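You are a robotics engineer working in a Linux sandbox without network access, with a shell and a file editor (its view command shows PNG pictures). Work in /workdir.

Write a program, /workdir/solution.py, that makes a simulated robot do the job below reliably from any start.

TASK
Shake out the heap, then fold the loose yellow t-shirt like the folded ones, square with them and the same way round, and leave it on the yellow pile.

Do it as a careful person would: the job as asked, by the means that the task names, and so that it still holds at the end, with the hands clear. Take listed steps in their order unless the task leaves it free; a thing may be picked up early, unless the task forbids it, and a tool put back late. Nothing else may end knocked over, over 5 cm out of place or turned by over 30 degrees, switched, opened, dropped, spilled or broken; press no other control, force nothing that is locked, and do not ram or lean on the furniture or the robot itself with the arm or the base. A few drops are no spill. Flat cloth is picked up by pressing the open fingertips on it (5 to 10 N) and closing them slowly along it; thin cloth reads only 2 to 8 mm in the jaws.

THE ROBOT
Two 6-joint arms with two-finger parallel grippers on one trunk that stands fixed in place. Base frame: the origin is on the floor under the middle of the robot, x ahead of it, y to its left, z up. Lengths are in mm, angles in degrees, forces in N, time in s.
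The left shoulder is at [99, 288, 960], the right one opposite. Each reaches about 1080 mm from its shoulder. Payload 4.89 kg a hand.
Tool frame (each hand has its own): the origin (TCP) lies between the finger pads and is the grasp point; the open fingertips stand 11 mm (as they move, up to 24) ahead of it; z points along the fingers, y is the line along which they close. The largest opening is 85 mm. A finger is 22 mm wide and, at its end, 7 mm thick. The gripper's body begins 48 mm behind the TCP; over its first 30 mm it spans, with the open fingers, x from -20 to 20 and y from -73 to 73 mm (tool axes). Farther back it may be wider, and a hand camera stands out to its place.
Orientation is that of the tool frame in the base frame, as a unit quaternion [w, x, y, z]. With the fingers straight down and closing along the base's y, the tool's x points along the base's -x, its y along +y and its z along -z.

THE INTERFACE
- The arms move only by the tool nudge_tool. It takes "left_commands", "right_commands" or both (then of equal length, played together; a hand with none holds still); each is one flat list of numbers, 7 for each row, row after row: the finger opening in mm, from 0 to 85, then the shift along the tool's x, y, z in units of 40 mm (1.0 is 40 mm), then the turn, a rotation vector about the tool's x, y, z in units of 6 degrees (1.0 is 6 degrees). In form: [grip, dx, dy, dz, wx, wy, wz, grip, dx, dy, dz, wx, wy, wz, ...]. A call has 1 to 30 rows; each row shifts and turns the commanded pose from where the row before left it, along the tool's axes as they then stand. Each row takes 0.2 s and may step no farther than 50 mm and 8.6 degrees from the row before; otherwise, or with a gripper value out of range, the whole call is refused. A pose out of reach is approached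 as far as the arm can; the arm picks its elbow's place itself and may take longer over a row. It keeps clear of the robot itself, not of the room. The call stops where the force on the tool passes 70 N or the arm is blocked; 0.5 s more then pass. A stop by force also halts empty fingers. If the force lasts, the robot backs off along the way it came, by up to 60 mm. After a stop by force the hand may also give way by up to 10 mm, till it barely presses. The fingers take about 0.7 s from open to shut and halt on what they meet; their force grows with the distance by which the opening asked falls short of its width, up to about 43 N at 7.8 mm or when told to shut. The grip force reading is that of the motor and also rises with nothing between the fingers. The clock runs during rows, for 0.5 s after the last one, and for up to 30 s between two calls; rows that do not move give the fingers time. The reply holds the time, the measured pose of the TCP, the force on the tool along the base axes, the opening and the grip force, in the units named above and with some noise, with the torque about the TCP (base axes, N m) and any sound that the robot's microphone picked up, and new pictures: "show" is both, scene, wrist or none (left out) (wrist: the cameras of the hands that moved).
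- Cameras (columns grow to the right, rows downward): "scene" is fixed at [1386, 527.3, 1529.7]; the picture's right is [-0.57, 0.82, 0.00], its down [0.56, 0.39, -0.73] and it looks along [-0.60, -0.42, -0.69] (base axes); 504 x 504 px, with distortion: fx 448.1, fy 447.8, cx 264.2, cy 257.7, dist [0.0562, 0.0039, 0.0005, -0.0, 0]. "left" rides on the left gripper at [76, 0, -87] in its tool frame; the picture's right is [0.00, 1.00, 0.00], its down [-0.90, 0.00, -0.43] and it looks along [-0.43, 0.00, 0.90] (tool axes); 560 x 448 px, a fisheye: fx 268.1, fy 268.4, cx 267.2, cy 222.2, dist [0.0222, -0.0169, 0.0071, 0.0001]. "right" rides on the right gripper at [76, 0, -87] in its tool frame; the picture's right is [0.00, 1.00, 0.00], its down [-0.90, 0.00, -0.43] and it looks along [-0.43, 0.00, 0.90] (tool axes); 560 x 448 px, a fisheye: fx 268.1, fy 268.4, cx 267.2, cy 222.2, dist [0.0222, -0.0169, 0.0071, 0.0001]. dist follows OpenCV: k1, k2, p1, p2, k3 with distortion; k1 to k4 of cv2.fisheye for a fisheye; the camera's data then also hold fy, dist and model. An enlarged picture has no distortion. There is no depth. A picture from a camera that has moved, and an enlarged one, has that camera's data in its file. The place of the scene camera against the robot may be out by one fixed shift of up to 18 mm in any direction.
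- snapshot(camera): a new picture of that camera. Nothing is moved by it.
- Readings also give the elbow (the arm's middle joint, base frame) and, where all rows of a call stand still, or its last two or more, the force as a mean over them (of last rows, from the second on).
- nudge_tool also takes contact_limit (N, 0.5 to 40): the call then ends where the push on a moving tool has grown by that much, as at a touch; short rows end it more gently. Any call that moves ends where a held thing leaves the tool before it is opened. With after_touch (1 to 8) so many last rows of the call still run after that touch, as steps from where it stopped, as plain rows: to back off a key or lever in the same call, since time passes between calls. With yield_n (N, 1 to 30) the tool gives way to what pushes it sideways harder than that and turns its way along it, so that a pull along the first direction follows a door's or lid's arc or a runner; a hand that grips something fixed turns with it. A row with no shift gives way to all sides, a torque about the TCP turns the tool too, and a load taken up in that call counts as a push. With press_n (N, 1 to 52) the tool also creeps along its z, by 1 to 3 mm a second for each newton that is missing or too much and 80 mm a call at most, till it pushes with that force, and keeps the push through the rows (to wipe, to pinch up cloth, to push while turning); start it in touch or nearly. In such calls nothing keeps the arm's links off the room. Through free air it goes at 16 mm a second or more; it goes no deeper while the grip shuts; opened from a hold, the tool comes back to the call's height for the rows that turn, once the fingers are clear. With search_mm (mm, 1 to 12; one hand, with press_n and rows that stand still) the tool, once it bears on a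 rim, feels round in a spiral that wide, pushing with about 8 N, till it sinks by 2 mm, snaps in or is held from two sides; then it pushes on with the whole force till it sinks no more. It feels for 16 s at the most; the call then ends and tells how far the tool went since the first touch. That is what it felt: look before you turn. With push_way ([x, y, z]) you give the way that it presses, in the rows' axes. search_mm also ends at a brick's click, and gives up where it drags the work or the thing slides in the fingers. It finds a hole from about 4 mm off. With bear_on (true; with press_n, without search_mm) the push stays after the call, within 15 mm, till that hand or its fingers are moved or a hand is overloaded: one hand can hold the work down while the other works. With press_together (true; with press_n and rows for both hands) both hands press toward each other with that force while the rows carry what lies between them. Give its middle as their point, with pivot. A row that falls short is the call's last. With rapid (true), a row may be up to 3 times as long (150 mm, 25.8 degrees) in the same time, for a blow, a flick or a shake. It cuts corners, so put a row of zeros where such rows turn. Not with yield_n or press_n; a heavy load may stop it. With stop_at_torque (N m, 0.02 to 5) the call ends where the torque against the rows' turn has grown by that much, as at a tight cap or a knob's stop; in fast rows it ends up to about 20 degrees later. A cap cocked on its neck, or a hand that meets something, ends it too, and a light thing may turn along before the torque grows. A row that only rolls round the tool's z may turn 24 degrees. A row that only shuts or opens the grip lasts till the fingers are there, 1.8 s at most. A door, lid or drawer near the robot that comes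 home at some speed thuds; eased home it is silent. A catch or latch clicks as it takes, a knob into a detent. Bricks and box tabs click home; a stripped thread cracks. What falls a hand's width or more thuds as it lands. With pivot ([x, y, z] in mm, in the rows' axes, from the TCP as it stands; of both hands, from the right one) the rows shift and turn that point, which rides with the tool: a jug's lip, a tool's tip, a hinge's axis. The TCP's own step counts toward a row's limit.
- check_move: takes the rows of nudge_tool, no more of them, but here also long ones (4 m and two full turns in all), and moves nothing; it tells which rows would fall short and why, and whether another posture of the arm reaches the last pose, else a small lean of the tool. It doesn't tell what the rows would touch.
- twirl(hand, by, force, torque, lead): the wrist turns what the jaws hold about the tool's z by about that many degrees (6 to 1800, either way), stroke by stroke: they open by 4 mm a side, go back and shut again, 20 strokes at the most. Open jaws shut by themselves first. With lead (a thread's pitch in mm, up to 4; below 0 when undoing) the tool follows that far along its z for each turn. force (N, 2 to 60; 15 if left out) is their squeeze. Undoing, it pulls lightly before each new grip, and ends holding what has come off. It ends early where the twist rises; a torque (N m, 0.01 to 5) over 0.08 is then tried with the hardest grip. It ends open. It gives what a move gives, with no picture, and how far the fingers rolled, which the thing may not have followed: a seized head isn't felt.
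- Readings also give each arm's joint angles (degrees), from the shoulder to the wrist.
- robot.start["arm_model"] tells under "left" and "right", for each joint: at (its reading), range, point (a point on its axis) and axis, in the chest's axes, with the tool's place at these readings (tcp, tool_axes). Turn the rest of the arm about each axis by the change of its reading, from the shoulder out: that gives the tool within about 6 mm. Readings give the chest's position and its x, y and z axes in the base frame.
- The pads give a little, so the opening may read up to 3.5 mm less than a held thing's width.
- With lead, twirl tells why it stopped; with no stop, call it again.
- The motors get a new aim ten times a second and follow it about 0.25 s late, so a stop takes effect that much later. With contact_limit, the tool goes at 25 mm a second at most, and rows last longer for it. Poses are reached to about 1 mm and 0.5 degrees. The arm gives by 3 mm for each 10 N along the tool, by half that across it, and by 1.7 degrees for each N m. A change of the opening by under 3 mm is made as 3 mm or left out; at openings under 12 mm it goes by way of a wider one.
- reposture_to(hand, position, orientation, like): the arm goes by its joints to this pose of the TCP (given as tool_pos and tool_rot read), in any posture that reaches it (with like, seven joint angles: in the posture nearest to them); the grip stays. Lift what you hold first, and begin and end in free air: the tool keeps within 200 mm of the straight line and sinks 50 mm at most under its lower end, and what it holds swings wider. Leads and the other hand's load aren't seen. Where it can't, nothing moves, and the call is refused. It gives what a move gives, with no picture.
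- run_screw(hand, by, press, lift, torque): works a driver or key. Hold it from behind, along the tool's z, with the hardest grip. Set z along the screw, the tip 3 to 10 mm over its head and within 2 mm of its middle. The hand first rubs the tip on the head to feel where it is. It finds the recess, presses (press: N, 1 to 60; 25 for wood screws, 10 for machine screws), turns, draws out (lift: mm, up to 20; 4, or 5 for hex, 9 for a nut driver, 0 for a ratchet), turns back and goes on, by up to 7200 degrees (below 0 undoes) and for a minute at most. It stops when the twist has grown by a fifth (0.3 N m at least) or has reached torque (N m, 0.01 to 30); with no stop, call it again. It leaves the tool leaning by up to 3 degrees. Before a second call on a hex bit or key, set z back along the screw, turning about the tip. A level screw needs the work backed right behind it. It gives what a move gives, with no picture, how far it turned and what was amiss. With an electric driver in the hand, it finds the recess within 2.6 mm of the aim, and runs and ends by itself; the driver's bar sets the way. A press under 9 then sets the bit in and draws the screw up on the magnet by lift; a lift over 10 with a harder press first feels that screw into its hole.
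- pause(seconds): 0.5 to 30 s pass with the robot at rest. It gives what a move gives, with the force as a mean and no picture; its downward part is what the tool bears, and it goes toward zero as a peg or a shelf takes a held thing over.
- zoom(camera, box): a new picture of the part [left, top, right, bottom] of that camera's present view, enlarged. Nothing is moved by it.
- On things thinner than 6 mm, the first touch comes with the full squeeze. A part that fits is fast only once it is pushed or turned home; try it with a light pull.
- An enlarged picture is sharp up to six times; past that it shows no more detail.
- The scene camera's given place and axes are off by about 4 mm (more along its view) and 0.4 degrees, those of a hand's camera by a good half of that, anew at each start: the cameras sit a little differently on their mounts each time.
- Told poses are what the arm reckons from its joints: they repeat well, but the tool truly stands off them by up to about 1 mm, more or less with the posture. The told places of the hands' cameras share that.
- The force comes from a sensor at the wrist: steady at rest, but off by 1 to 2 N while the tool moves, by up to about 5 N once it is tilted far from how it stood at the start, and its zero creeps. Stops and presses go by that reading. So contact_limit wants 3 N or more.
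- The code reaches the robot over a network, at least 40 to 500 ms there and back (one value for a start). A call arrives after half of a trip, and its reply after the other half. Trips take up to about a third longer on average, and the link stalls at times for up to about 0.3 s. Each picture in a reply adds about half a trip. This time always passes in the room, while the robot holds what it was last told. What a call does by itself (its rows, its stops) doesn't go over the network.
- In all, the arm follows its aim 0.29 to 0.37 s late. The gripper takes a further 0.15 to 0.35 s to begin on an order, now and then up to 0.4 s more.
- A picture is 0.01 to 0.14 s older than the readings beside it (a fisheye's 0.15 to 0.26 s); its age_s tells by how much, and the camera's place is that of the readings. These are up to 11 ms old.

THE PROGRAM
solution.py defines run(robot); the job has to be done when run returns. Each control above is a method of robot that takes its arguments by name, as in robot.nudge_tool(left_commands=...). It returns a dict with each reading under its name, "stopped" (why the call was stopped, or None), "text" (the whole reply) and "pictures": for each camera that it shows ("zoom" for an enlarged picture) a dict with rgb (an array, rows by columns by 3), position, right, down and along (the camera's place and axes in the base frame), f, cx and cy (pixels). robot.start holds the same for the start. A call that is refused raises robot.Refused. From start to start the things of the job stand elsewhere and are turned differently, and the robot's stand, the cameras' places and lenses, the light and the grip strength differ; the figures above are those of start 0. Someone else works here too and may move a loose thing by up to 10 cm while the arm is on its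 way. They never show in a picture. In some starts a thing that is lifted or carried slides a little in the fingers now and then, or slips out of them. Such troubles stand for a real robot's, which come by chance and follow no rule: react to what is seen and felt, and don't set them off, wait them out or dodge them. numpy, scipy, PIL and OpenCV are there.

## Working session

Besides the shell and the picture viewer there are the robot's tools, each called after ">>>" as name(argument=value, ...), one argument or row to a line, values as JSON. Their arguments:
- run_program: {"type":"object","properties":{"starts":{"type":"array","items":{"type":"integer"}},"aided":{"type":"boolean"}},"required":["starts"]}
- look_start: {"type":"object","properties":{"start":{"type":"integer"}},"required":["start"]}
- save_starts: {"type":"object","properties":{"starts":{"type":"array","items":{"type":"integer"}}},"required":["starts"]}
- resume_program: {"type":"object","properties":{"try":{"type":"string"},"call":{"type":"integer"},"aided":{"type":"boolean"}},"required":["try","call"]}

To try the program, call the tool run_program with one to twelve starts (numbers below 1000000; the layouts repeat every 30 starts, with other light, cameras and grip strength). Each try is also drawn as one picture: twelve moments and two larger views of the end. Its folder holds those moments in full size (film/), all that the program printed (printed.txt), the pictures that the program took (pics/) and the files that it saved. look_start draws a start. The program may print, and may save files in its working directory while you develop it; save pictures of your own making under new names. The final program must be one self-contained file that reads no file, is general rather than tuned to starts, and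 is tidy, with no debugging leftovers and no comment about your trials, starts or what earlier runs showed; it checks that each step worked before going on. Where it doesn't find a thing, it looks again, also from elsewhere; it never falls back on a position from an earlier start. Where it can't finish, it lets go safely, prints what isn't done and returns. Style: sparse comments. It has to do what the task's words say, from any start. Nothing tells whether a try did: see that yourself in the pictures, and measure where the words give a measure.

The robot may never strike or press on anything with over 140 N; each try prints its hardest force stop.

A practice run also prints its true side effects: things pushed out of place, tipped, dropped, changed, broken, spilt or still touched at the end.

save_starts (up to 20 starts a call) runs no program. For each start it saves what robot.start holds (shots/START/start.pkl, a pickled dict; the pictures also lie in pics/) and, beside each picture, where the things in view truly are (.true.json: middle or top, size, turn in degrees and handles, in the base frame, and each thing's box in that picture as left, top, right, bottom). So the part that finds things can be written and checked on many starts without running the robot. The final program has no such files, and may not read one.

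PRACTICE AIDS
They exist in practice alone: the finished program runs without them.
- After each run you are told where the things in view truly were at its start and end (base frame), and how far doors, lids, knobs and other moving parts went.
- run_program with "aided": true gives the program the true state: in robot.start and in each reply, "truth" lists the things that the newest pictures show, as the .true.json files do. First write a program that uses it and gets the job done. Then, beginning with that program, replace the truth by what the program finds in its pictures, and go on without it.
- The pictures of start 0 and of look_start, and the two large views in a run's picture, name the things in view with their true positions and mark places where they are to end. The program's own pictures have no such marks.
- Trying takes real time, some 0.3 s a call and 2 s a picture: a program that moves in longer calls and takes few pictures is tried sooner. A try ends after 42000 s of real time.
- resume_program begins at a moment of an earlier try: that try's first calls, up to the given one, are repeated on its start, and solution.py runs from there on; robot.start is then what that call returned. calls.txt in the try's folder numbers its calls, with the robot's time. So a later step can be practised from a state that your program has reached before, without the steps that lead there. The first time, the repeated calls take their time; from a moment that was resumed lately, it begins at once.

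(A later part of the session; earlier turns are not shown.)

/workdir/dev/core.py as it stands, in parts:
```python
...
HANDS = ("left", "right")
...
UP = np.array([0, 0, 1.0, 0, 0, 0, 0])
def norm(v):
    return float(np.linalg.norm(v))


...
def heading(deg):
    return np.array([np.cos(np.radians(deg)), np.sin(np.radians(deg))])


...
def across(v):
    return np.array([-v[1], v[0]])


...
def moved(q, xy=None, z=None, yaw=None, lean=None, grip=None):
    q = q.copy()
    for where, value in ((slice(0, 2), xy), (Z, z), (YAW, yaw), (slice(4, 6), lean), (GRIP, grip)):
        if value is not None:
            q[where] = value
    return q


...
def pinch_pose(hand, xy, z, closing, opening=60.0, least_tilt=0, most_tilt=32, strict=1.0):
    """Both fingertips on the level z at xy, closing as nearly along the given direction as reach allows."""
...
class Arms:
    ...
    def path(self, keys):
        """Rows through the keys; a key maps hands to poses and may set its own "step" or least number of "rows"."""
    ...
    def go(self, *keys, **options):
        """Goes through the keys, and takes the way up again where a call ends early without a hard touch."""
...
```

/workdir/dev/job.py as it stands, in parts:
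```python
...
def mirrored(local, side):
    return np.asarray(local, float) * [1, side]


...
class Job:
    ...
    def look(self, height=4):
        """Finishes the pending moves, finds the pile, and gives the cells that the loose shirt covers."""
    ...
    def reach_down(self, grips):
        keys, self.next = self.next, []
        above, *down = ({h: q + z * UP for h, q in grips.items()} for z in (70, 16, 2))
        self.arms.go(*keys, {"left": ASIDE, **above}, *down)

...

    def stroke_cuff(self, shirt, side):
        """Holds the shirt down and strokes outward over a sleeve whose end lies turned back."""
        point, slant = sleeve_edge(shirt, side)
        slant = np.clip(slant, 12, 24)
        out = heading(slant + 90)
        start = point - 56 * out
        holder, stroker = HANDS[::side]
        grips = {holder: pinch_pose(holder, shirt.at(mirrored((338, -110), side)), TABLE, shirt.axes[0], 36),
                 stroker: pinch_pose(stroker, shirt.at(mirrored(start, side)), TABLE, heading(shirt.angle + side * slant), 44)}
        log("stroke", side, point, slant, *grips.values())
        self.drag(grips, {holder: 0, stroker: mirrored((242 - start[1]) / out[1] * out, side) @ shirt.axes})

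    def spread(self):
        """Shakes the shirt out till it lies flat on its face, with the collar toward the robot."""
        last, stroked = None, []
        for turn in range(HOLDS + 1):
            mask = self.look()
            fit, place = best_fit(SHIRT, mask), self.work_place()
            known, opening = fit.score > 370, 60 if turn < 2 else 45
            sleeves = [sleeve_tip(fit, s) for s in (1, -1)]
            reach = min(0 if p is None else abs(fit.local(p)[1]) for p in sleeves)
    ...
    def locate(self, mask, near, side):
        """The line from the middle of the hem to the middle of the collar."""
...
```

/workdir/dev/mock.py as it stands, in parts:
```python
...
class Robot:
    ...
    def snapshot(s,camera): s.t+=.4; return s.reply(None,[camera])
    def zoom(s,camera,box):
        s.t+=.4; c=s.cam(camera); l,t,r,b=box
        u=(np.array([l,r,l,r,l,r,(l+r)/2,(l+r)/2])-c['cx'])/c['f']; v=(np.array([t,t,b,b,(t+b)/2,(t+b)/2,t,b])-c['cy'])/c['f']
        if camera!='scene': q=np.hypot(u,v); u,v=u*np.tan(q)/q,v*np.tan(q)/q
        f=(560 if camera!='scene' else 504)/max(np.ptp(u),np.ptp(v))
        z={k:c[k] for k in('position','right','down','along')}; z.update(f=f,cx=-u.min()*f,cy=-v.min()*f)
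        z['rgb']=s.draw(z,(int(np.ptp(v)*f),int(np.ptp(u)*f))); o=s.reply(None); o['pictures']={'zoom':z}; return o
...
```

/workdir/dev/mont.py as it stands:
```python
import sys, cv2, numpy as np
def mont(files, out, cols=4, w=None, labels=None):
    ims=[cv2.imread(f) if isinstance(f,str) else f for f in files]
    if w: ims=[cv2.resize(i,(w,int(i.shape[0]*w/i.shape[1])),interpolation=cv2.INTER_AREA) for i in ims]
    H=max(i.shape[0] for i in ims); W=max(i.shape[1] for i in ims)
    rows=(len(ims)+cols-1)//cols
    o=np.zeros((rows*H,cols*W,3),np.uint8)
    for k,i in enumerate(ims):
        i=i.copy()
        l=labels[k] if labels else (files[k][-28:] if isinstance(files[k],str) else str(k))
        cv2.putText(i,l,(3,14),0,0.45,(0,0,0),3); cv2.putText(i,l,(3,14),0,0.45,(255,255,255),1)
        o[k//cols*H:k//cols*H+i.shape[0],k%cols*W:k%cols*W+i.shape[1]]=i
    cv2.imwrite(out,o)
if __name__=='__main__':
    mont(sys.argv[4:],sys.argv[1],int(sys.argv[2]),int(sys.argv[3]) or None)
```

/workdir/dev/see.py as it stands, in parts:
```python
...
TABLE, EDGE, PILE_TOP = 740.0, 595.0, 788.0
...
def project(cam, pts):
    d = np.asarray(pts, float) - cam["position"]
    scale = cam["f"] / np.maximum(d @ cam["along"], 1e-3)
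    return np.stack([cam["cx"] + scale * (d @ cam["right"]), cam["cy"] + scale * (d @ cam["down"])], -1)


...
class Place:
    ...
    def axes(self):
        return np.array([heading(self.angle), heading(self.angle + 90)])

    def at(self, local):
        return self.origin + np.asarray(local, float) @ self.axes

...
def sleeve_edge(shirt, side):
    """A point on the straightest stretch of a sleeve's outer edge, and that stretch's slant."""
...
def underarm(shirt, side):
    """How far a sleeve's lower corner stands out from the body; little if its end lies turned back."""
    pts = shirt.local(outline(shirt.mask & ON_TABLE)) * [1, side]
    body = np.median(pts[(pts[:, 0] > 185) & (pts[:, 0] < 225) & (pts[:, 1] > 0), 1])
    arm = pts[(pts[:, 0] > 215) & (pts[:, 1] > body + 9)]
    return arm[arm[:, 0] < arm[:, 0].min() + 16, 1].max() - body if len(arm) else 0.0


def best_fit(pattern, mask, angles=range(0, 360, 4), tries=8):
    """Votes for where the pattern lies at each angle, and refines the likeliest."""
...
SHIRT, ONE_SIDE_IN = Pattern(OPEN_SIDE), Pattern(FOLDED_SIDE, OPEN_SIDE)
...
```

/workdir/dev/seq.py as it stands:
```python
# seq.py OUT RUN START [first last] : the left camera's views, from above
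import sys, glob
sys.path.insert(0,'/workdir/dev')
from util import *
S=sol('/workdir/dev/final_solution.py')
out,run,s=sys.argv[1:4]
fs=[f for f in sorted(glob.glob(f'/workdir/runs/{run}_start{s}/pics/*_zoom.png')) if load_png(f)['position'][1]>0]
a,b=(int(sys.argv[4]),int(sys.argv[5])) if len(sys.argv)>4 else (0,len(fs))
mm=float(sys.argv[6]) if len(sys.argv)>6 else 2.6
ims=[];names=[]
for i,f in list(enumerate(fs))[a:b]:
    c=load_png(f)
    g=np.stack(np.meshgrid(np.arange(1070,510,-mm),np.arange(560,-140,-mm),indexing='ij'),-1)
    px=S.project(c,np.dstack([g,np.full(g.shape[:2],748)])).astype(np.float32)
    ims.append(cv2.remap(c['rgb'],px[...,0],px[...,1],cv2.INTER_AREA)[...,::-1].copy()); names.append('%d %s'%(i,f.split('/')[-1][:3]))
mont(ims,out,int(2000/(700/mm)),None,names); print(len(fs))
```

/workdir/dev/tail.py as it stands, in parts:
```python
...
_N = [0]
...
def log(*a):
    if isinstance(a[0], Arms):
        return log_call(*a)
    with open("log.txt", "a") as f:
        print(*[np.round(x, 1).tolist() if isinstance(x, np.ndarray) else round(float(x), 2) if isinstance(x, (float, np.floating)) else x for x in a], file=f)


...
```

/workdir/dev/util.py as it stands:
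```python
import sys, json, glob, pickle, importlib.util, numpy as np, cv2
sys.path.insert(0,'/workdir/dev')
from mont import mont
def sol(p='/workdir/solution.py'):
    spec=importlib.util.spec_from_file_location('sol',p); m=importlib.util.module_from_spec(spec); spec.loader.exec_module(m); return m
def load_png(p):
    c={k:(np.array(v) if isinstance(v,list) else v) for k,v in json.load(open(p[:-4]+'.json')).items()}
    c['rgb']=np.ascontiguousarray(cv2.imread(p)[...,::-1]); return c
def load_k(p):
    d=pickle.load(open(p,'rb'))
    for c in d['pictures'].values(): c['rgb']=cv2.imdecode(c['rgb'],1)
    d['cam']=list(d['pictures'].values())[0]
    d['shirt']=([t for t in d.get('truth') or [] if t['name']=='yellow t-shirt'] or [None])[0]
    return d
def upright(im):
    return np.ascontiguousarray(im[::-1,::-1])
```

View /workdir/view/e23.png

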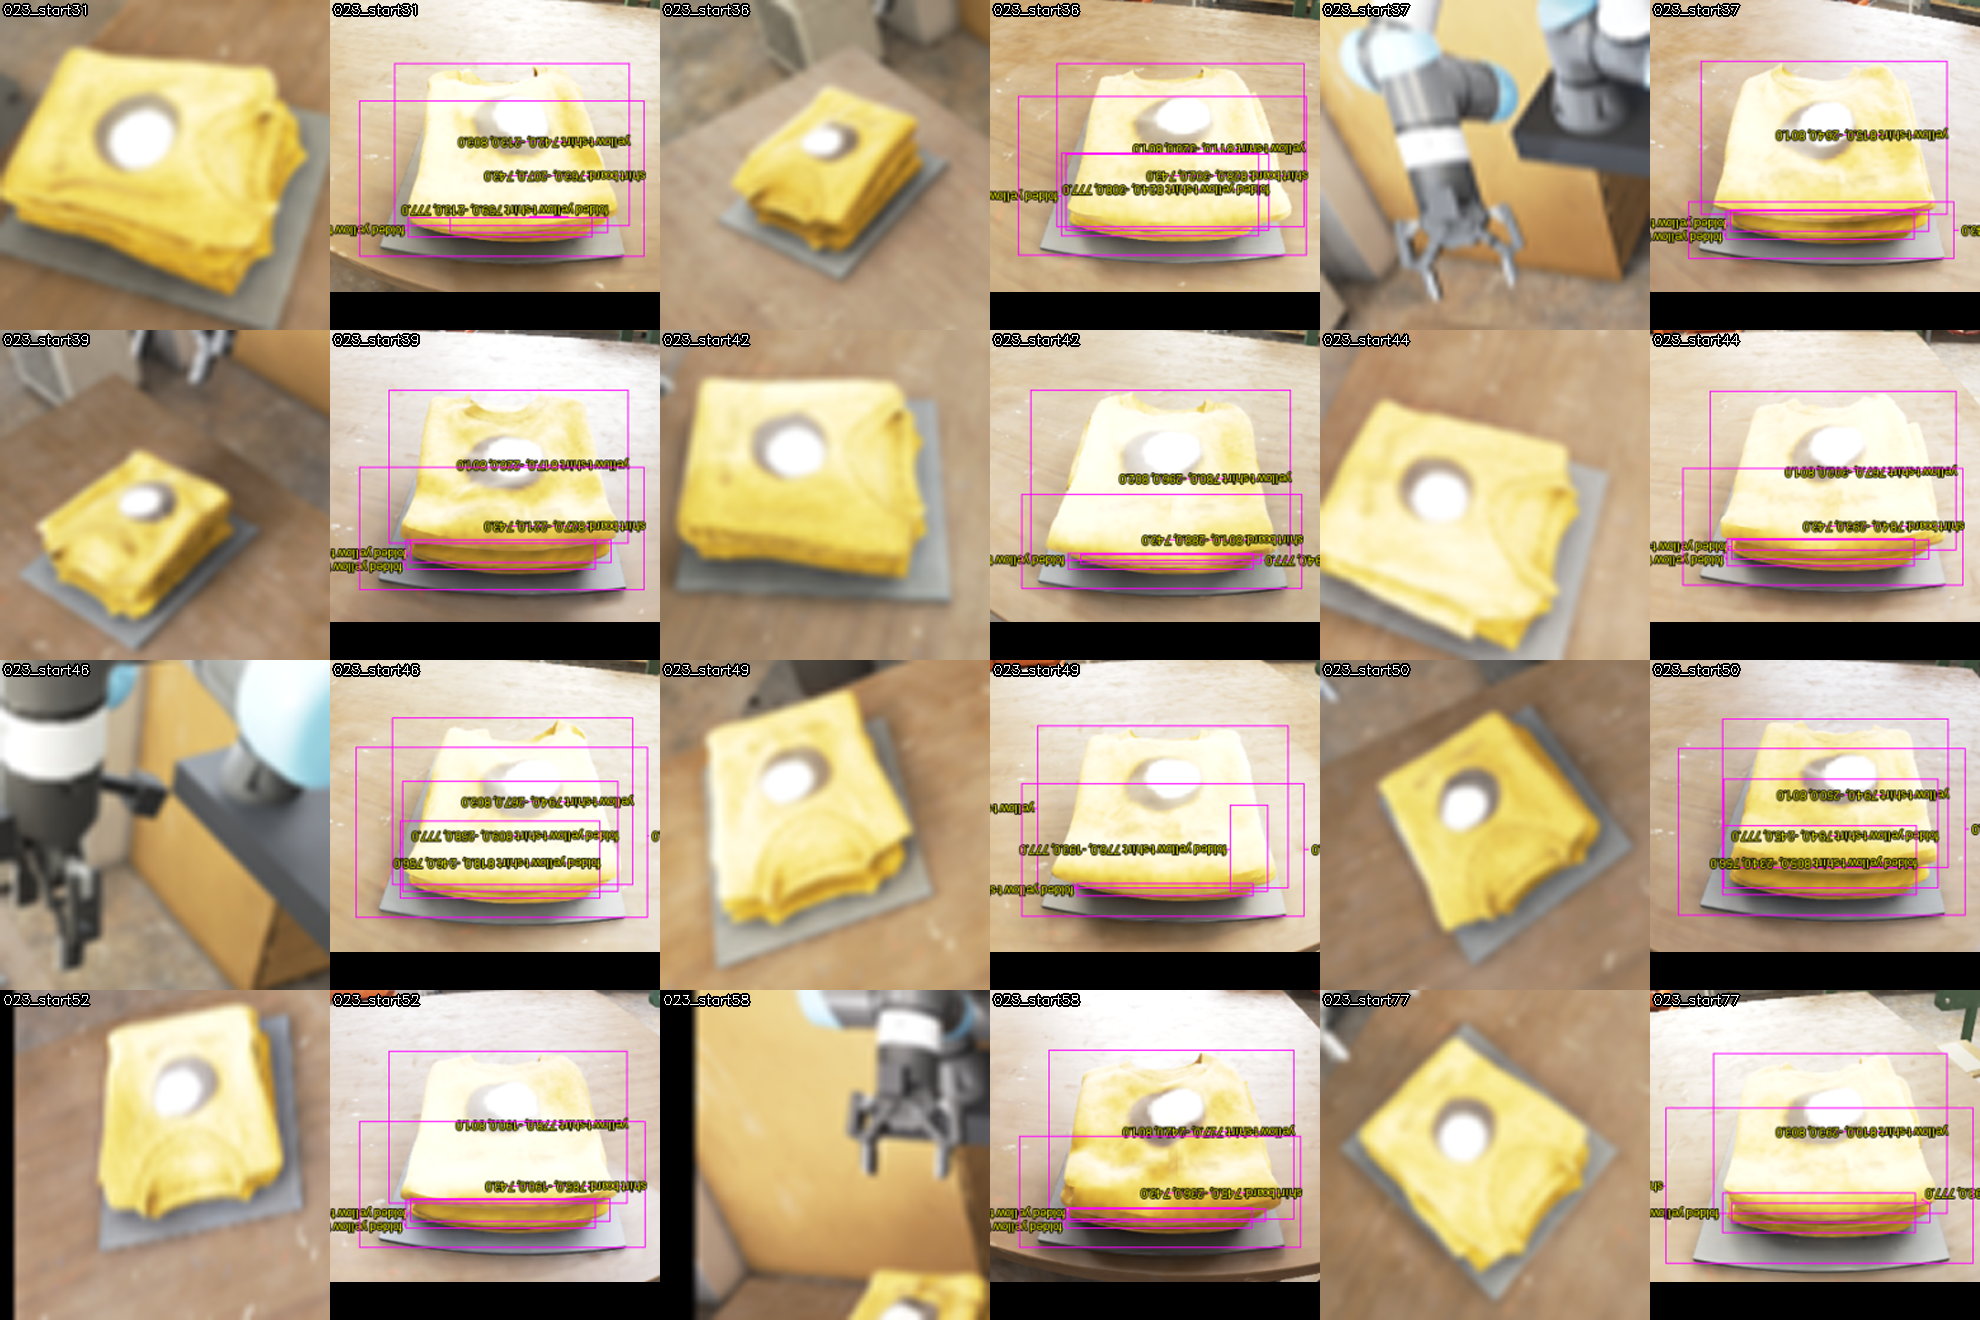

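```bash
cd /workdir; ls shots; python - <<'EOF'
import json,glob
for s in (17,14,16):
  for f in glob.glob(f'/workdir/shots/{s}/pics/*.true.json'):
    d=json.load(open(f))
    for t in (d if isinstance(d,list) else d.get('things',d)):
        if isinstance(t,dict) and ('board' in t['name'] or 'folded' in t['name']): print(s,f.split('/')[-1],{k:v for k,v in t.items() if k in('name','middle','size','turn','turned')})
EOF
sed -n 36,70p runs/023_start77/calls.txt | tr '\n' ';'
```

```text
0
1
10
11
12
13
14
15
16
17
18
19
2
3
4
5
6
7
8
9
14 000_scene.true.json {'name': 'folded yellow t-shirt', 'size': [189.0, 229.0, 21.0]}
14 000_scene.true.json {'name': 'folded yellow t-shirt', 'size': [189.0, 229.0, 21.0]}
14 000_scene.true.json {'name': 'shirt board', 'size': [220.0, 260.0, 6.0]}
14 000_right.true.json {'name': 'folded yellow t-shirt', 'size': [189.0, 229.0, 21.0]}
14 000_right.true.json {'name': 'folded yellow t-shirt', 'size': [189.0, 229.0, 21.0]}
14 000_right.true.json {'name': 'shirt board', 'size': [220.0, 260.0, 6.0]}
14 000_left.true.json {'name': 'folded yellow t-shirt', 'size': [189.0, 229.0, 21.0]}
14 000_left.true.json {'name': 'folded yellow t-shirt', 'size': [189.0, 229.0, 21.0]}
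14 000_left.true.json {'name': 'shirt board', 'size': [220.0, 260.0, 6.0]}
16 000_scene.true.json {'name': 'folded yellow t-shirt', 'size': [189.0, 229.0, 21.0]}
16 000_scene.true.json {'name': 'folded yellow t-shirt', 'size': [189.0, 229.0, 21.0]}
16 000_scene.true.json {'name': 'shirt board', 'size': [220.0, 260.0, 6.0]}
16 000_right.true.json {'name': 'folded yellow t-shirt', 'size': [189.0, 229.0, 21.0]}
16 000_right.true.json {'name': 'folded yellow t-shirt', 'size': [189.0, 229.0, 21.0]}
16 000_right.true.json {'name': 'shirt board', 'size': [220.0, 260.0, 6.0]}
16 000_left.true.json {'name': 'folded yellow t-shirt', 'size': [189.0, 229.0, 21.0]}
16 000_left.true.json {'name': 'folded yellow t-shirt', 'size': [189.0, 229.0, 21.0]}
16 000_left.true.json {'name': 'shirt board', 'size': [220.0, 260.0, 6.0]}
36 114.2 s nudge_tool;37 116.3 s nudge_tool;38 118.2 s nudge_tool;39 126.0 s nudge_tool;40 127.5 s nudge_tool;41 127.8 s zoom;42 128.4 s zoom;43 132.7 s nudge_tool;44 136.0 s nudge_tool;45 139.7 s nudge_tool;46 140.0 s zoom;47 140.6 s zoom;48 144.8 s nudge_tool;49 147.4 s nudge_tool;50 154.3 s nudge_tool;51 159.9 s nudge_tool;52 160.2 s zoom;53 160.8 s zoom;54 164.6 s nudge_tool;55 168.3 s nudge_tool;56 171.5 s nudge_tool;57 175.1 s nudge_tool;58 177.8 s nudge_tool;59 185.0 s nudge_tool;60 185.3 s zoom;61 185.8 s zoom;62 190.4 s nudge_tool;63 194.0 s nudge_tool;64 197.6 s nudge_tool;65 200.9 s nudge_tool;66 205.1 s nudge_tool;67 212.9 s nudge_tool;68 214.9 s nudge_tool;69 215.2 s zoom;70 215.8 s zoom;
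```

View /workdir/runs/023_start39/film.png

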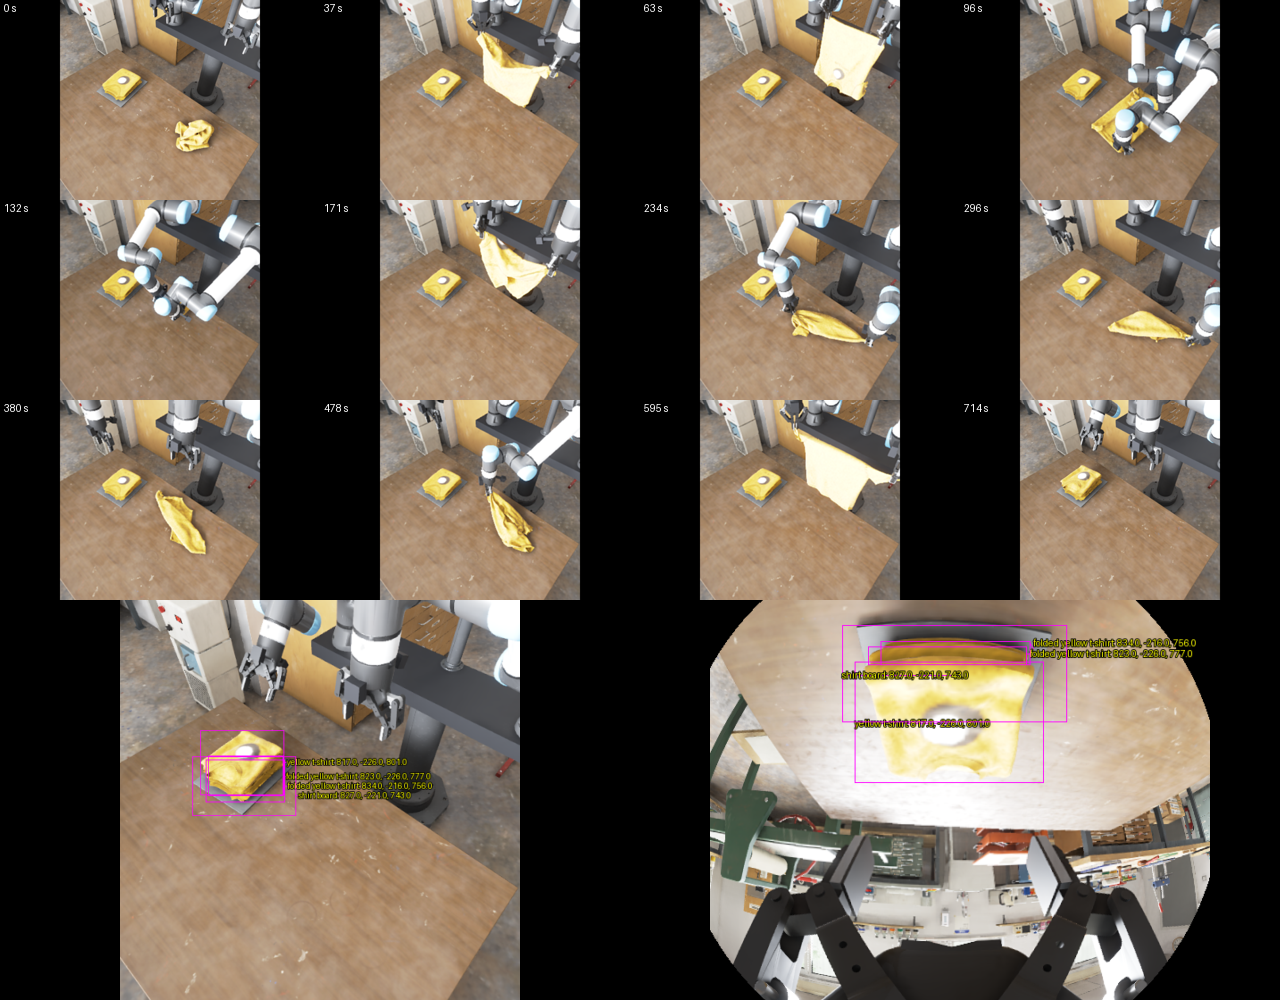

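View /workdir/runs/023_start36/film.png

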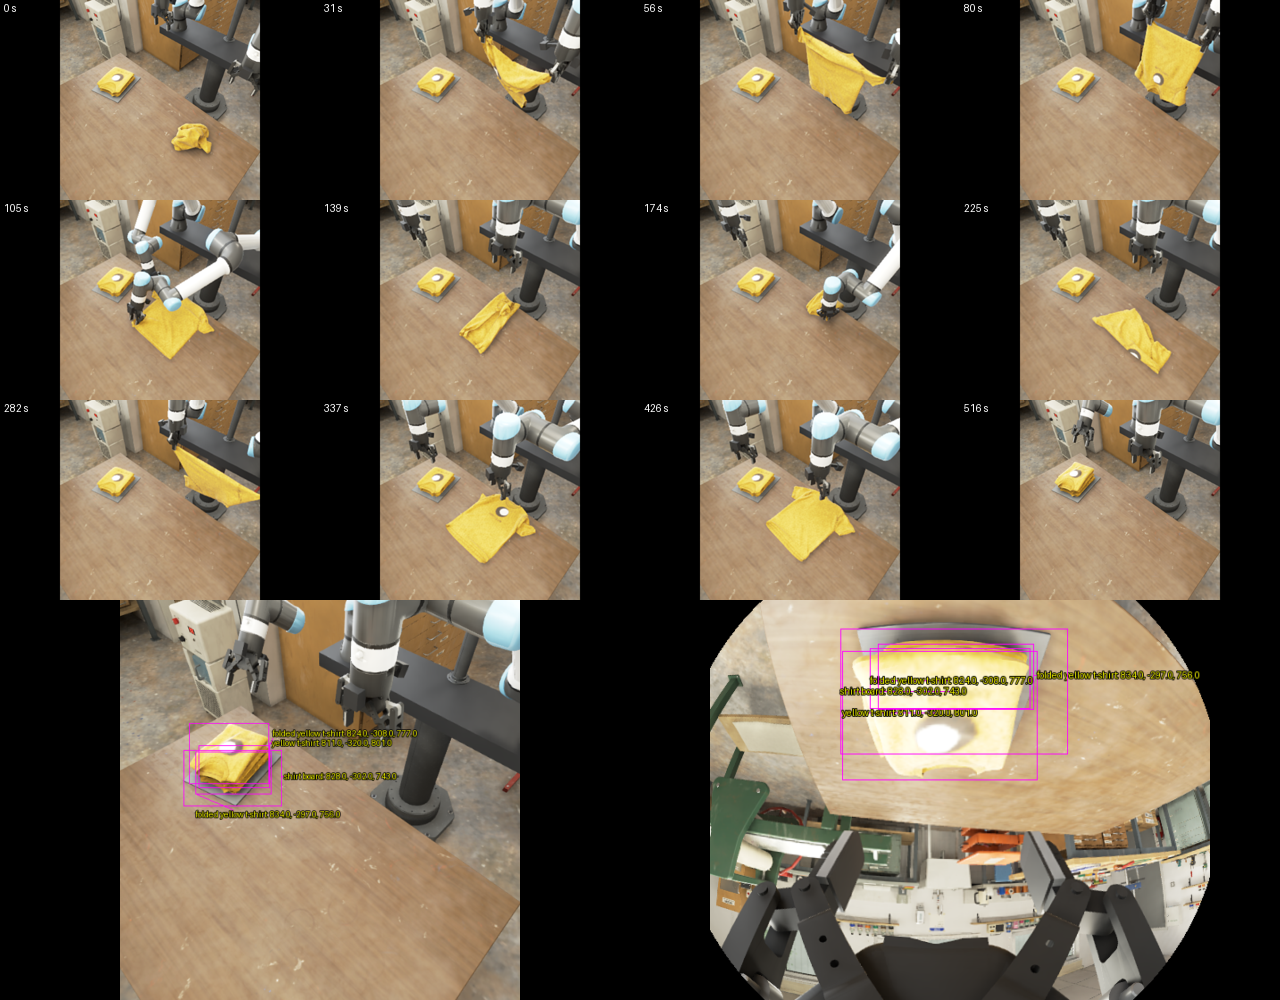

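```bash
cd /workdir; python - <<'EOF'
import cv2,sys
sys.path.insert(0,'dev')
from mont import mont
im=cv2.imread('runs/023_start77/film.png')
ims=[]
for k in (4,5,6,7,8,11):
    r,c=divmod(k,4); ims.append(cv2.resize(im[200*r+50:200*r+190,320*c+100:320*c+240],(630,630),interpolation=cv2.INTER_CUBIC))
mont(ims,'view/x.png',3,None,['102','126','147','185','230','391'])
EOF
```

```text
(no output)
```

View /workdir/view/x.png

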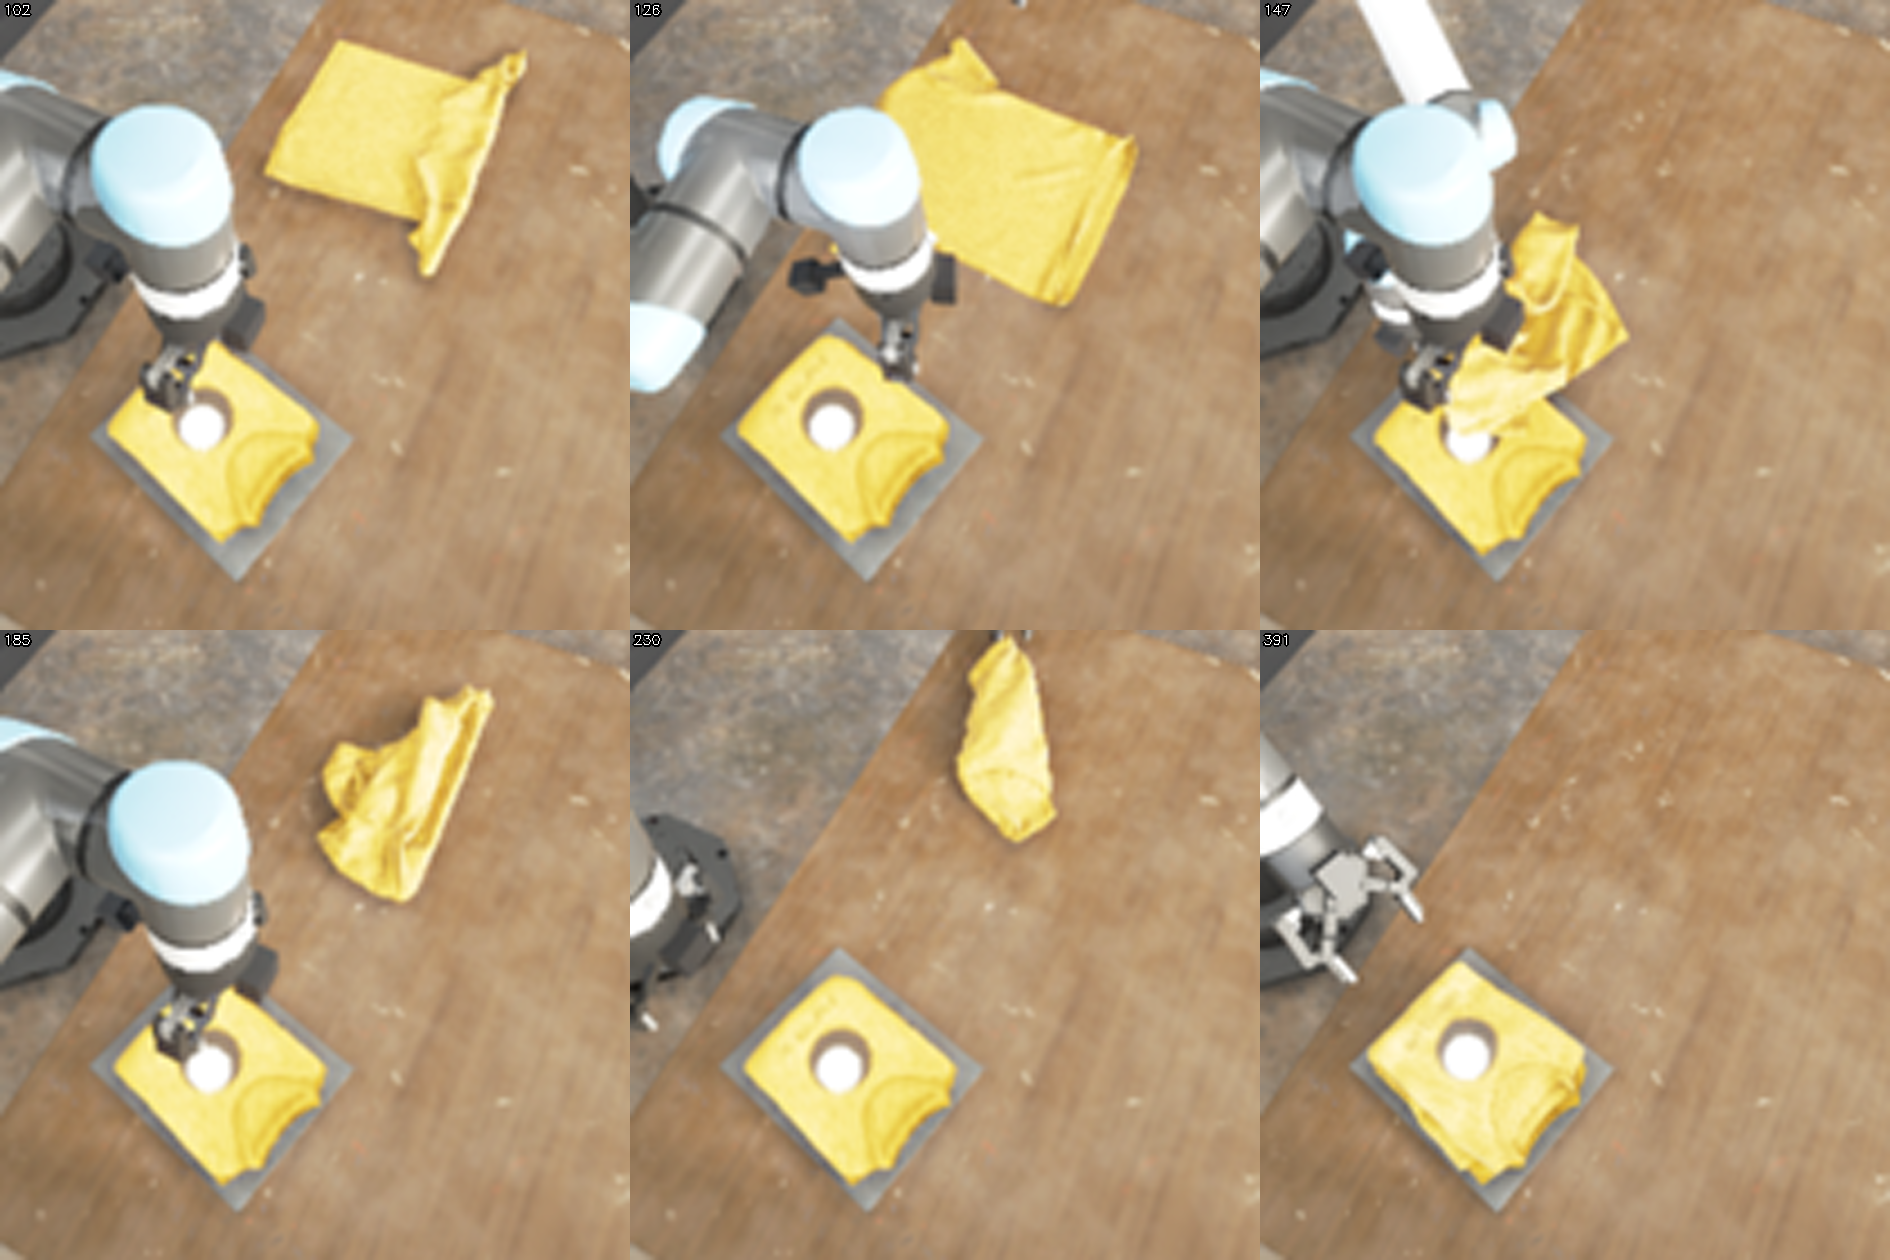

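```bash
cd /workdir; cat > dev/x2.py <<'EOF'


def shots(job, tag):
    r = job.robot
    cam = r.snapshot(camera="scene")["pictures"]["scene"]
    p = np.array(job.arms.state["right_tool_pos"])
    half = 230 * cam["f"] / norm(p - cam["position"])
    c = np.clip(project(cam, p), half, 504 - half)
    a = r.zoom(camera="scene", box=[int(v) for v in (*(c - half), *(c + half))])["pictures"]["zoom"]["rgb"]
    b = r.snapshot(camera="right")["pictures"]["right"]["rgb"]
    _N[0] += 1
    cv2.imwrite("x%02d_%s.png" % (_N[0], tag), np.hstack([cv2.resize(a, (448, 448)), b[::-1, ::-1]])[..., ::-1])


def run(robot):
    job = Job(robot)

    def spread():
        mask = job.look()
        shirt = job.locate(mask, best_fit(SHIRT, mask), 1)
        steps = {s: underarm(shirt, s) for s in (1, -1)}
        print("steps", steps, sleeve_edge(shirt, 1), sleeve_edge(shirt, -1))
        return shirt, steps
    shirt, steps = spread()
    down = job.reach_down
    job.reach_down = lambda g: (down(g), shots(job, "down"))
    job.stroke_cuff(shirt, min(steps, key=steps.get))
    shots(job, "stroked")
    keys, job.next = job.next, []
    job.arms.go(*keys)
    shots(job, "lifted")
    spread()
    shots(job, "away")
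EOF
cat dev/core.py dev/see.py dev/job.py dev/tail.py dev/x2.py > solution.py; python -c "import solution"
```

```text
(no output)
```

>>> resume_program(
  try="023_start77",
  call=40,
  aided=true,
)

```text
start 77: the program ran to its end; ended at 148 s after 21 calls; force stops 0; side effects: none; picture: runs/024_start77/film.png
truly, at the start (base frame, mm): yellow pile top [840.0, -179.0, 808.0], turned -104.0 degrees; yellow t-shirt middle [796.0, 349.0, 772.0], its own corners (two of the hem, then the upper outer ends) [[711.0, 334.0, 742.0], [788.0, 353.0, 741.0], [844.0, 251.0, 741.0], [739.0, 423.0, 741.0]], the middle of its top edge [886.0, 322.0, 742.0], 20% lying open
truly, at the end (base frame, mm): yellow pile top [840.0, -179.0, 808.0], turned -104.0 degrees; yellow t-shirt middle [804.0, 245.0, 753.0], its own corners (two of the hem, then the upper outer ends) [[994.0, 332.0, 760.0], [932.0, 39.0, 756.0], [725.0, 276.0, 776.0], [845.0, 384.0, 742.0]], the middle of its top edge [756.0, 254.0, 751.0], 57% lying open; folded yellow t-shirt middle [807.0, -289.0, 777.0], turned -103.0 degrees; folded yellow t-shirt middle [816.0, -290.0, 756.0], turned -106.0 degrees; shirt board middle [813.0, -286.0, 743.0], turned -104.0 degrees
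steps {1: np.float64(46.31672701502197), -1: np.float64(19.206044784292402)} (array([307.75660953, 231.83559984]), 32) (array([321.95957613, 189.99196107]), 20)
steps {1: 0.0, -1: 0.0} (array([226.2239353 , 158.02482328]), 0) (array([243.69106913, 162.49287606]), 0)
```

```bash
cd /workdir; cp dev/final_023.py solution.py; cut -c1-250 runs/024_start77/log.txt; ls runs/024_start77; python - <<'EOF'
import glob,sys
sys.path.insert(0,'dev')
from mont import mont
mont(sorted(glob.glob('runs/024_start77/x*.png')),'view/x.png',2,None)
EOF
python dev/seq.py view/y.png 024 77 0 9 0.9
```

```text
  call n=1/1  t=128.8 (+128.8, real 784) l [766, 200, 1170] e1 F[0, 0, 0] g84.8 r [816, -250, 1080] e1 F[0, 0, 0] g85.2 
      T [[980, 320, 765], [985, 10, 756], [660, -53, 749], [643, 382, 759]] [578.0, 183.0, 729.0] 0.94 765.0
PIC 1 pile t=None ([[980, 320, 765], [985, 10, 756], [660, -53, 749], [643, 382, 759]], [578.0, 183.0, 729.0], 0.94, 765.0)
pile [805.9, -290.3] -13.08 767.14 0.97 40.0
PIC 2 spread t=None ([[980, 320, 765], [985, 10, 756], [660, -53, 749], [643, 382, 759]], [578.0, 183.0, 729.0], 0.94, 765.0)
collar [581.7, 187.4] 0.73
shirt [1004.6, 156.8] 175.85 fit [999.4, 157.8] 177.89 673.5 hem 4.13 [[164, 160], [164, 158], [166, 155], [230, 182], [182, 213]]
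stroke -1 [322.0, 190.0] 20 [659.6, 71.5, 762.3, 85.9, 0.0, 0.0, 36.0] [674.3, 318.4, 761.3, 65.9, 0.0, 0.0, 44.0]
  call n=14/14  t=133.6 (+4.8, real 7) l [675, 318, 764] e1 F[-1, -1, 5] g44.9 r [661, 73, 766] e2 F[0, 0, 2] g36.7 
      T [[980, 320, 765], [985, 10, 756], [660, -53, 749], [643, 382, 760]] [578.0, 183.0, 729.0] 0.94 765.0
  call n=12/12 {'press_n': 4} t=139.1 (+5.5, real 49) l [719, 414, 764] e6 F[-3, -14, 4] g43.5 r [661, 76, 765] e5 F[2, 12, 4] g36.4 
      T [[992, 332, 764], [962, 25, 756], [667, -37, 748], [711, 472, 741]] [618.0, 222.0, 766.0] 0.91 778.0
  call n=2/2  t=141.8 (+2.7, real 22) l [719, 415, 831] e1 F[-2, -11, -1] g43.2 r [661, 77, 833] e1 F[2, 10, -1] g36.4 
      T [[977, 343, 764], [948, 37, 756], [660, -13, 748], [722, 468, 781]] [617.0, 225.0, 812.0] 0.83 819.0
  call n=11/11  t=146.2 (+4.4, real 23) l [766, 201, 1168] e2 F[0, 0, -1] g85.2 r [837, -290, 1083] e6 F[0, -1, 0] g85.2 
      T [[994, 332, 760], [932, 39, 756], [725, 276, 776], [845, 384, 742]] [756.0, 254.0, 751.0] 0.57 796.0
pile [805.6, -289.7] 347.17 767.0 0.96 12.0
PIC 6 spread t=None ([[994, 332, 760], [932, 39, 756], [725, 276, 776], [845, 384, 742]], [756.0, 254.0, 751.0], 0.57, 796.0)
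collar [1061.2, 133.2] 0.0
shirt [722.2, 305.9] -29.5 fit [721.2, 304.2] 330.77 379.89 hem 2.29 [[158, 154], [130, 158], [157, 161], [-23, 151], [0, 0]]
calls.txt
film
film.png
k01_pile.pkl
k02_spread.pkl
k06_spread.pkl
log.txt
pics
printed.txt
solution.py
x03_down.png
x04_stroked.png
x05_lifted.png
x07_away.png
2
```

View /workdir/view/x.png

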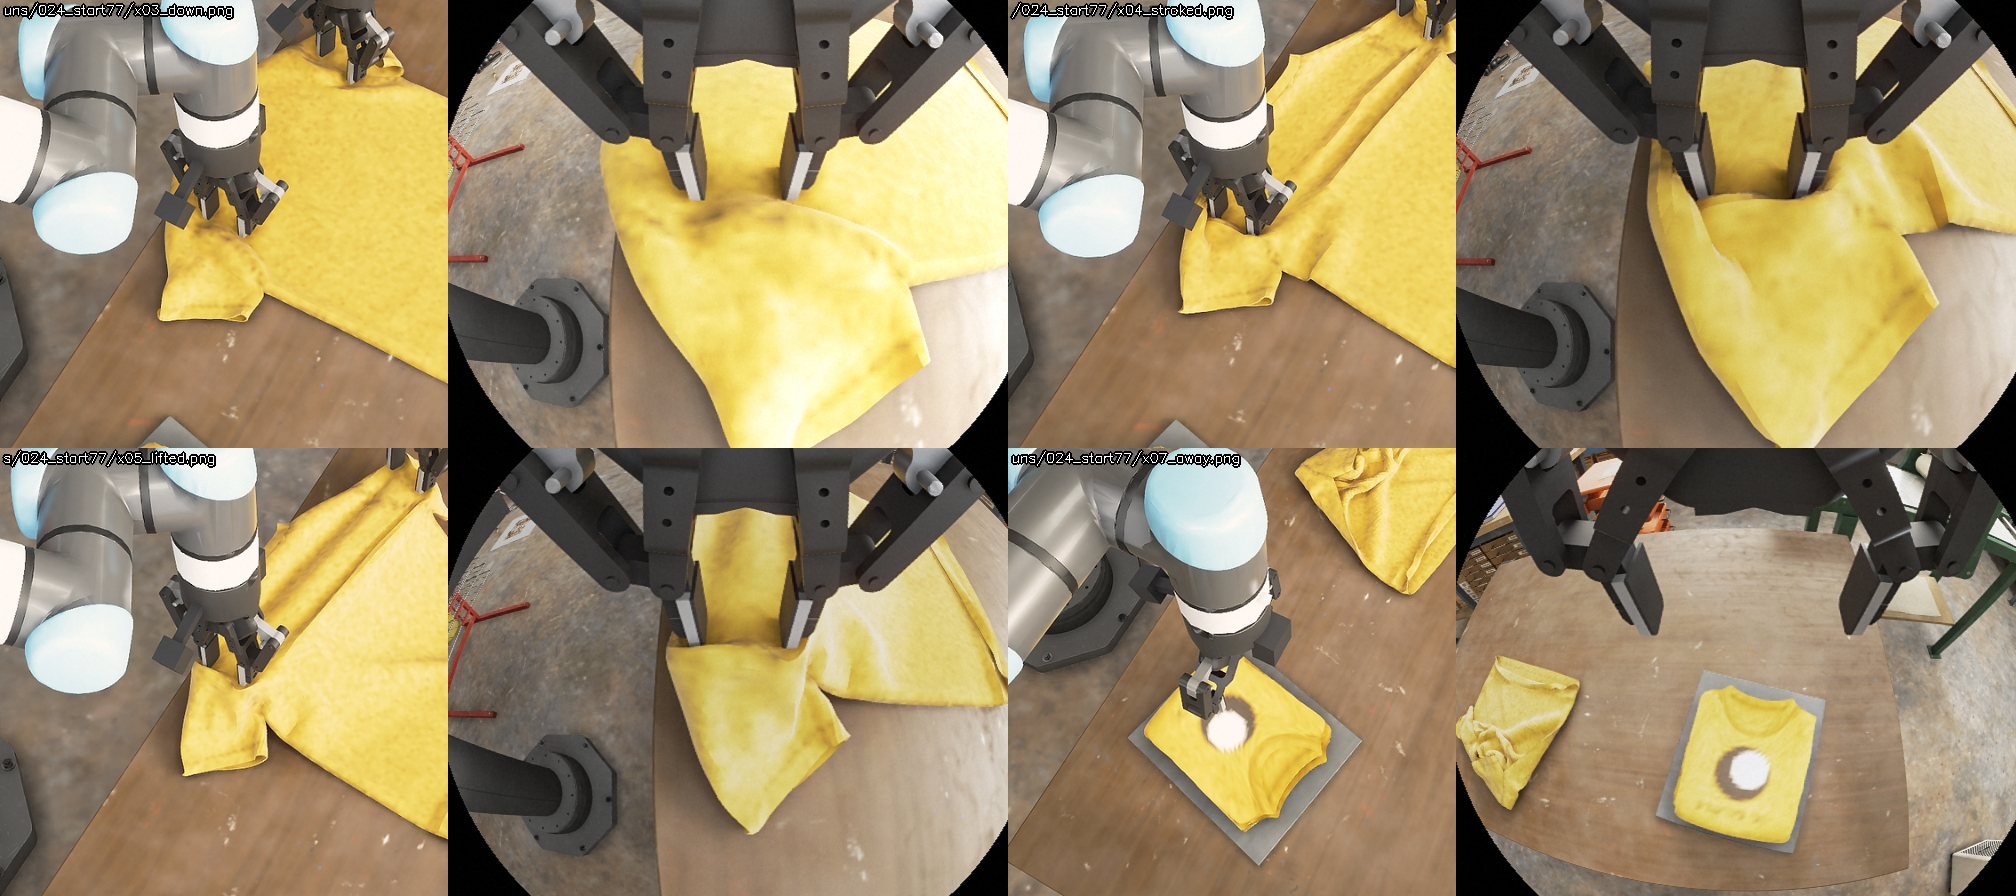

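View /workdir/view/y.png

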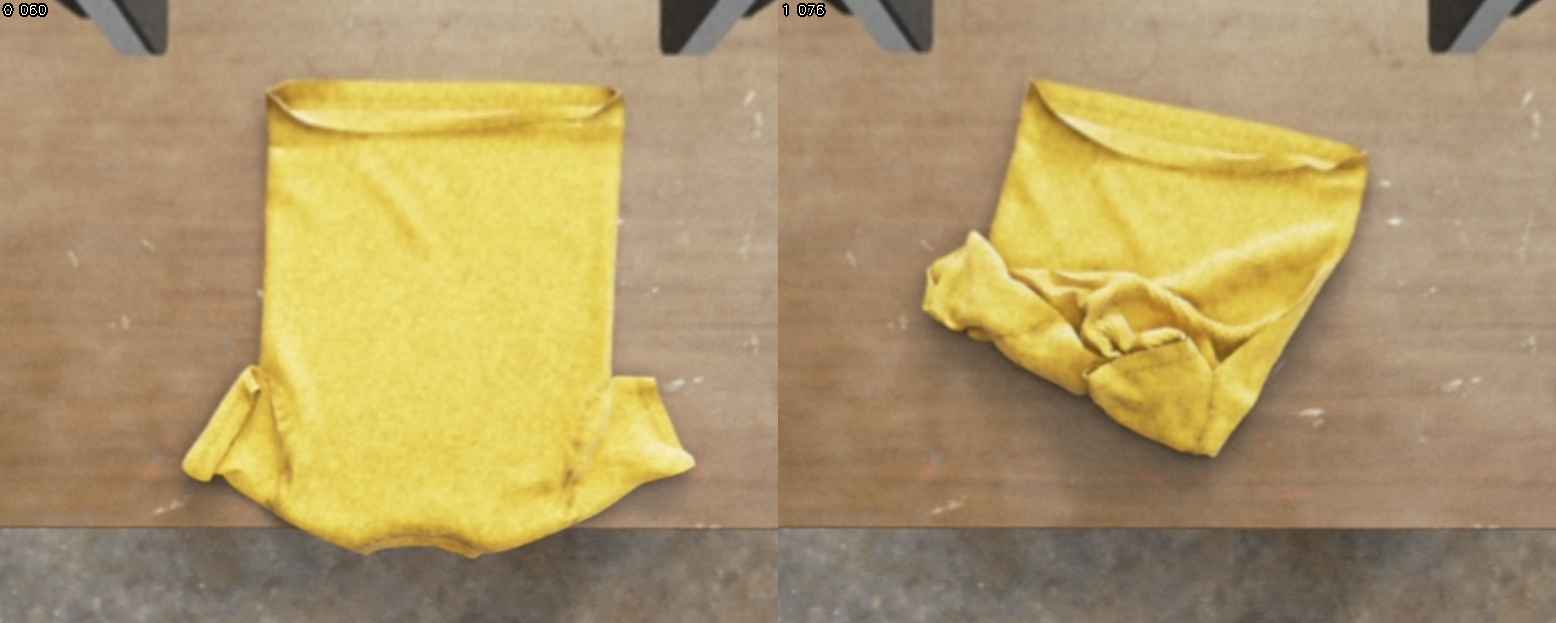

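```bash
cd /workdir; python - <<'EOF'
s=open('/workdir/dev/job.py').read()
a=s.index('    def stroke_cuff'); b=s.index('    def spread(self)')
s=s[:a]+'''    def stroke_cuff(self, shirt, side):
        """Holds the shirt down and skims outward over a sleeve whose end lies turned back."""
        A = self.arms
        point, slant = sleeve_edge(shirt, side)
        slant = np.clip(slant, 12, 24)
        out = heading(slant + 90)
        start, way = point - 56 * out, mirrored(out, side) @ shirt.axes
        holder, hand = HANDS[::side]
        self.reach_down({holder: pinch_pose(holder, shirt.at(mirrored((338, -110), side)), TABLE, shirt.axes[0], 36),
                         hand: pinch_pose(hand, shirt.at(mirrored(start, side)), TABLE + 5, across(way), 44)})
        A.go({hand: moved(A.at[hand], xy=A.at[hand][:2] + (242 - start[1]) / out[1] * way), "step": 10}, contact_limit=4)
        # Taut cloth would cling to the fingertips as they rise.
        slack = {**A.at, hand: moved(A.at[hand], xy=A.at[hand][:2] - 25 * way * bool(A.state["stopped"]))}
        self.next = [slack, {h: q + 70 * UP for h, q in slack.items()}]

'''+s[b:]
open('/workdir/dev/job.py','w').write(s)
EOF
sed -i 's/camera="right")\["pictures"\]\["right"\]/camera=_V["hand"])["pictures"][_V["hand"]]/; s/state\["right_tool_pos"\]/state[_V["hand"] + "_tool_pos"]/; s/^    down = job.reach_down/    _V["hand"] = "right" if steps[1] < steps[-1] else "left"\n    down = job.reach_down/' dev/x2.py
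cat dev/core.py dev/see.py dev/job.py dev/tail.py dev/x2.py > solution.py; python -c "import solution"; cat > dev/xv.sh <<'EOF'
cd /workdir; cp dev/final_023.py solution.py; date; grep -v '^      T\|^PIC\|^pile' runs/$1_start$2/log.txt | cut -c1-220
python dev/seq.py view/y.png $1 $2 0 9 1.2
python - <<P
import glob,sys,cv2
sys.path.insert(0,'dev')
from mont import mont
mont(sorted(glob.glob('runs/$1_start$2/x*.png'))[:3]+[cv2.resize(cv2.imread('view/y.png')[:,:1166],(1008,404))],'view/x.png',2,None)
P
EOF
```

```text
(no output)
```

>>> resume_program(
  try="023_start77",
  call=40,
  aided=true,
)

```text
start 77: the program ran to its end; ended at 148 s after 21 calls; force stops 0; side effects: none; picture: runs/025_start77/film.png
truly, at the start (base frame, mm): yellow pile top [840.0, -179.0, 808.0], turned -104.0 degrees; yellow t-shirt middle [796.0, 349.0, 772.0], its own corners (two of the hem, then the upper outer ends) [[711.0, 334.0, 742.0], [788.0, 353.0, 741.0], [844.0, 251.0, 741.0], [739.0, 423.0, 741.0]], the middle of its top edge [886.0, 322.0, 742.0], 20% lying open
truly, at the end (base frame, mm): yellow pile top [840.0, -179.0, 808.0], turned -104.0 degrees; yellow t-shirt middle [772.0, 177.0, 743.0], its own corners (two of the hem, then the upper outer ends) [[983.0, 321.0, 764.0], [982.0, 12.0, 756.0], [658.0, -51.0, 751.0], [679.0, 429.0, 748.0]], the middle of its top edge [581.0, 192.0, 733.0], 96% lying open; folded yellow t-shirt middle [807.0, -289.0, 777.0], turned -103.0 degrees; folded yellow t-shirt middle [816.0, -290.0, 756.0], turned -106.0 degrees; shirt board middle [813.0, -286.0, 743.0], turned -104.0 degrees
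steps {1: np.float64(46.285048178169234), -1: np.float64(19.482888140034902)} (array([308.08914282, 231.55709209]), 32) (array([322.94665466, 190.9146981 ]), 20)
steps {1: np.float64(48.41248961299263), -1: np.float64(50.003697246749624)} (array([308.47040774, 236.73293465]), 32) (array([317.41318005, 228.54134651]), 36)
```

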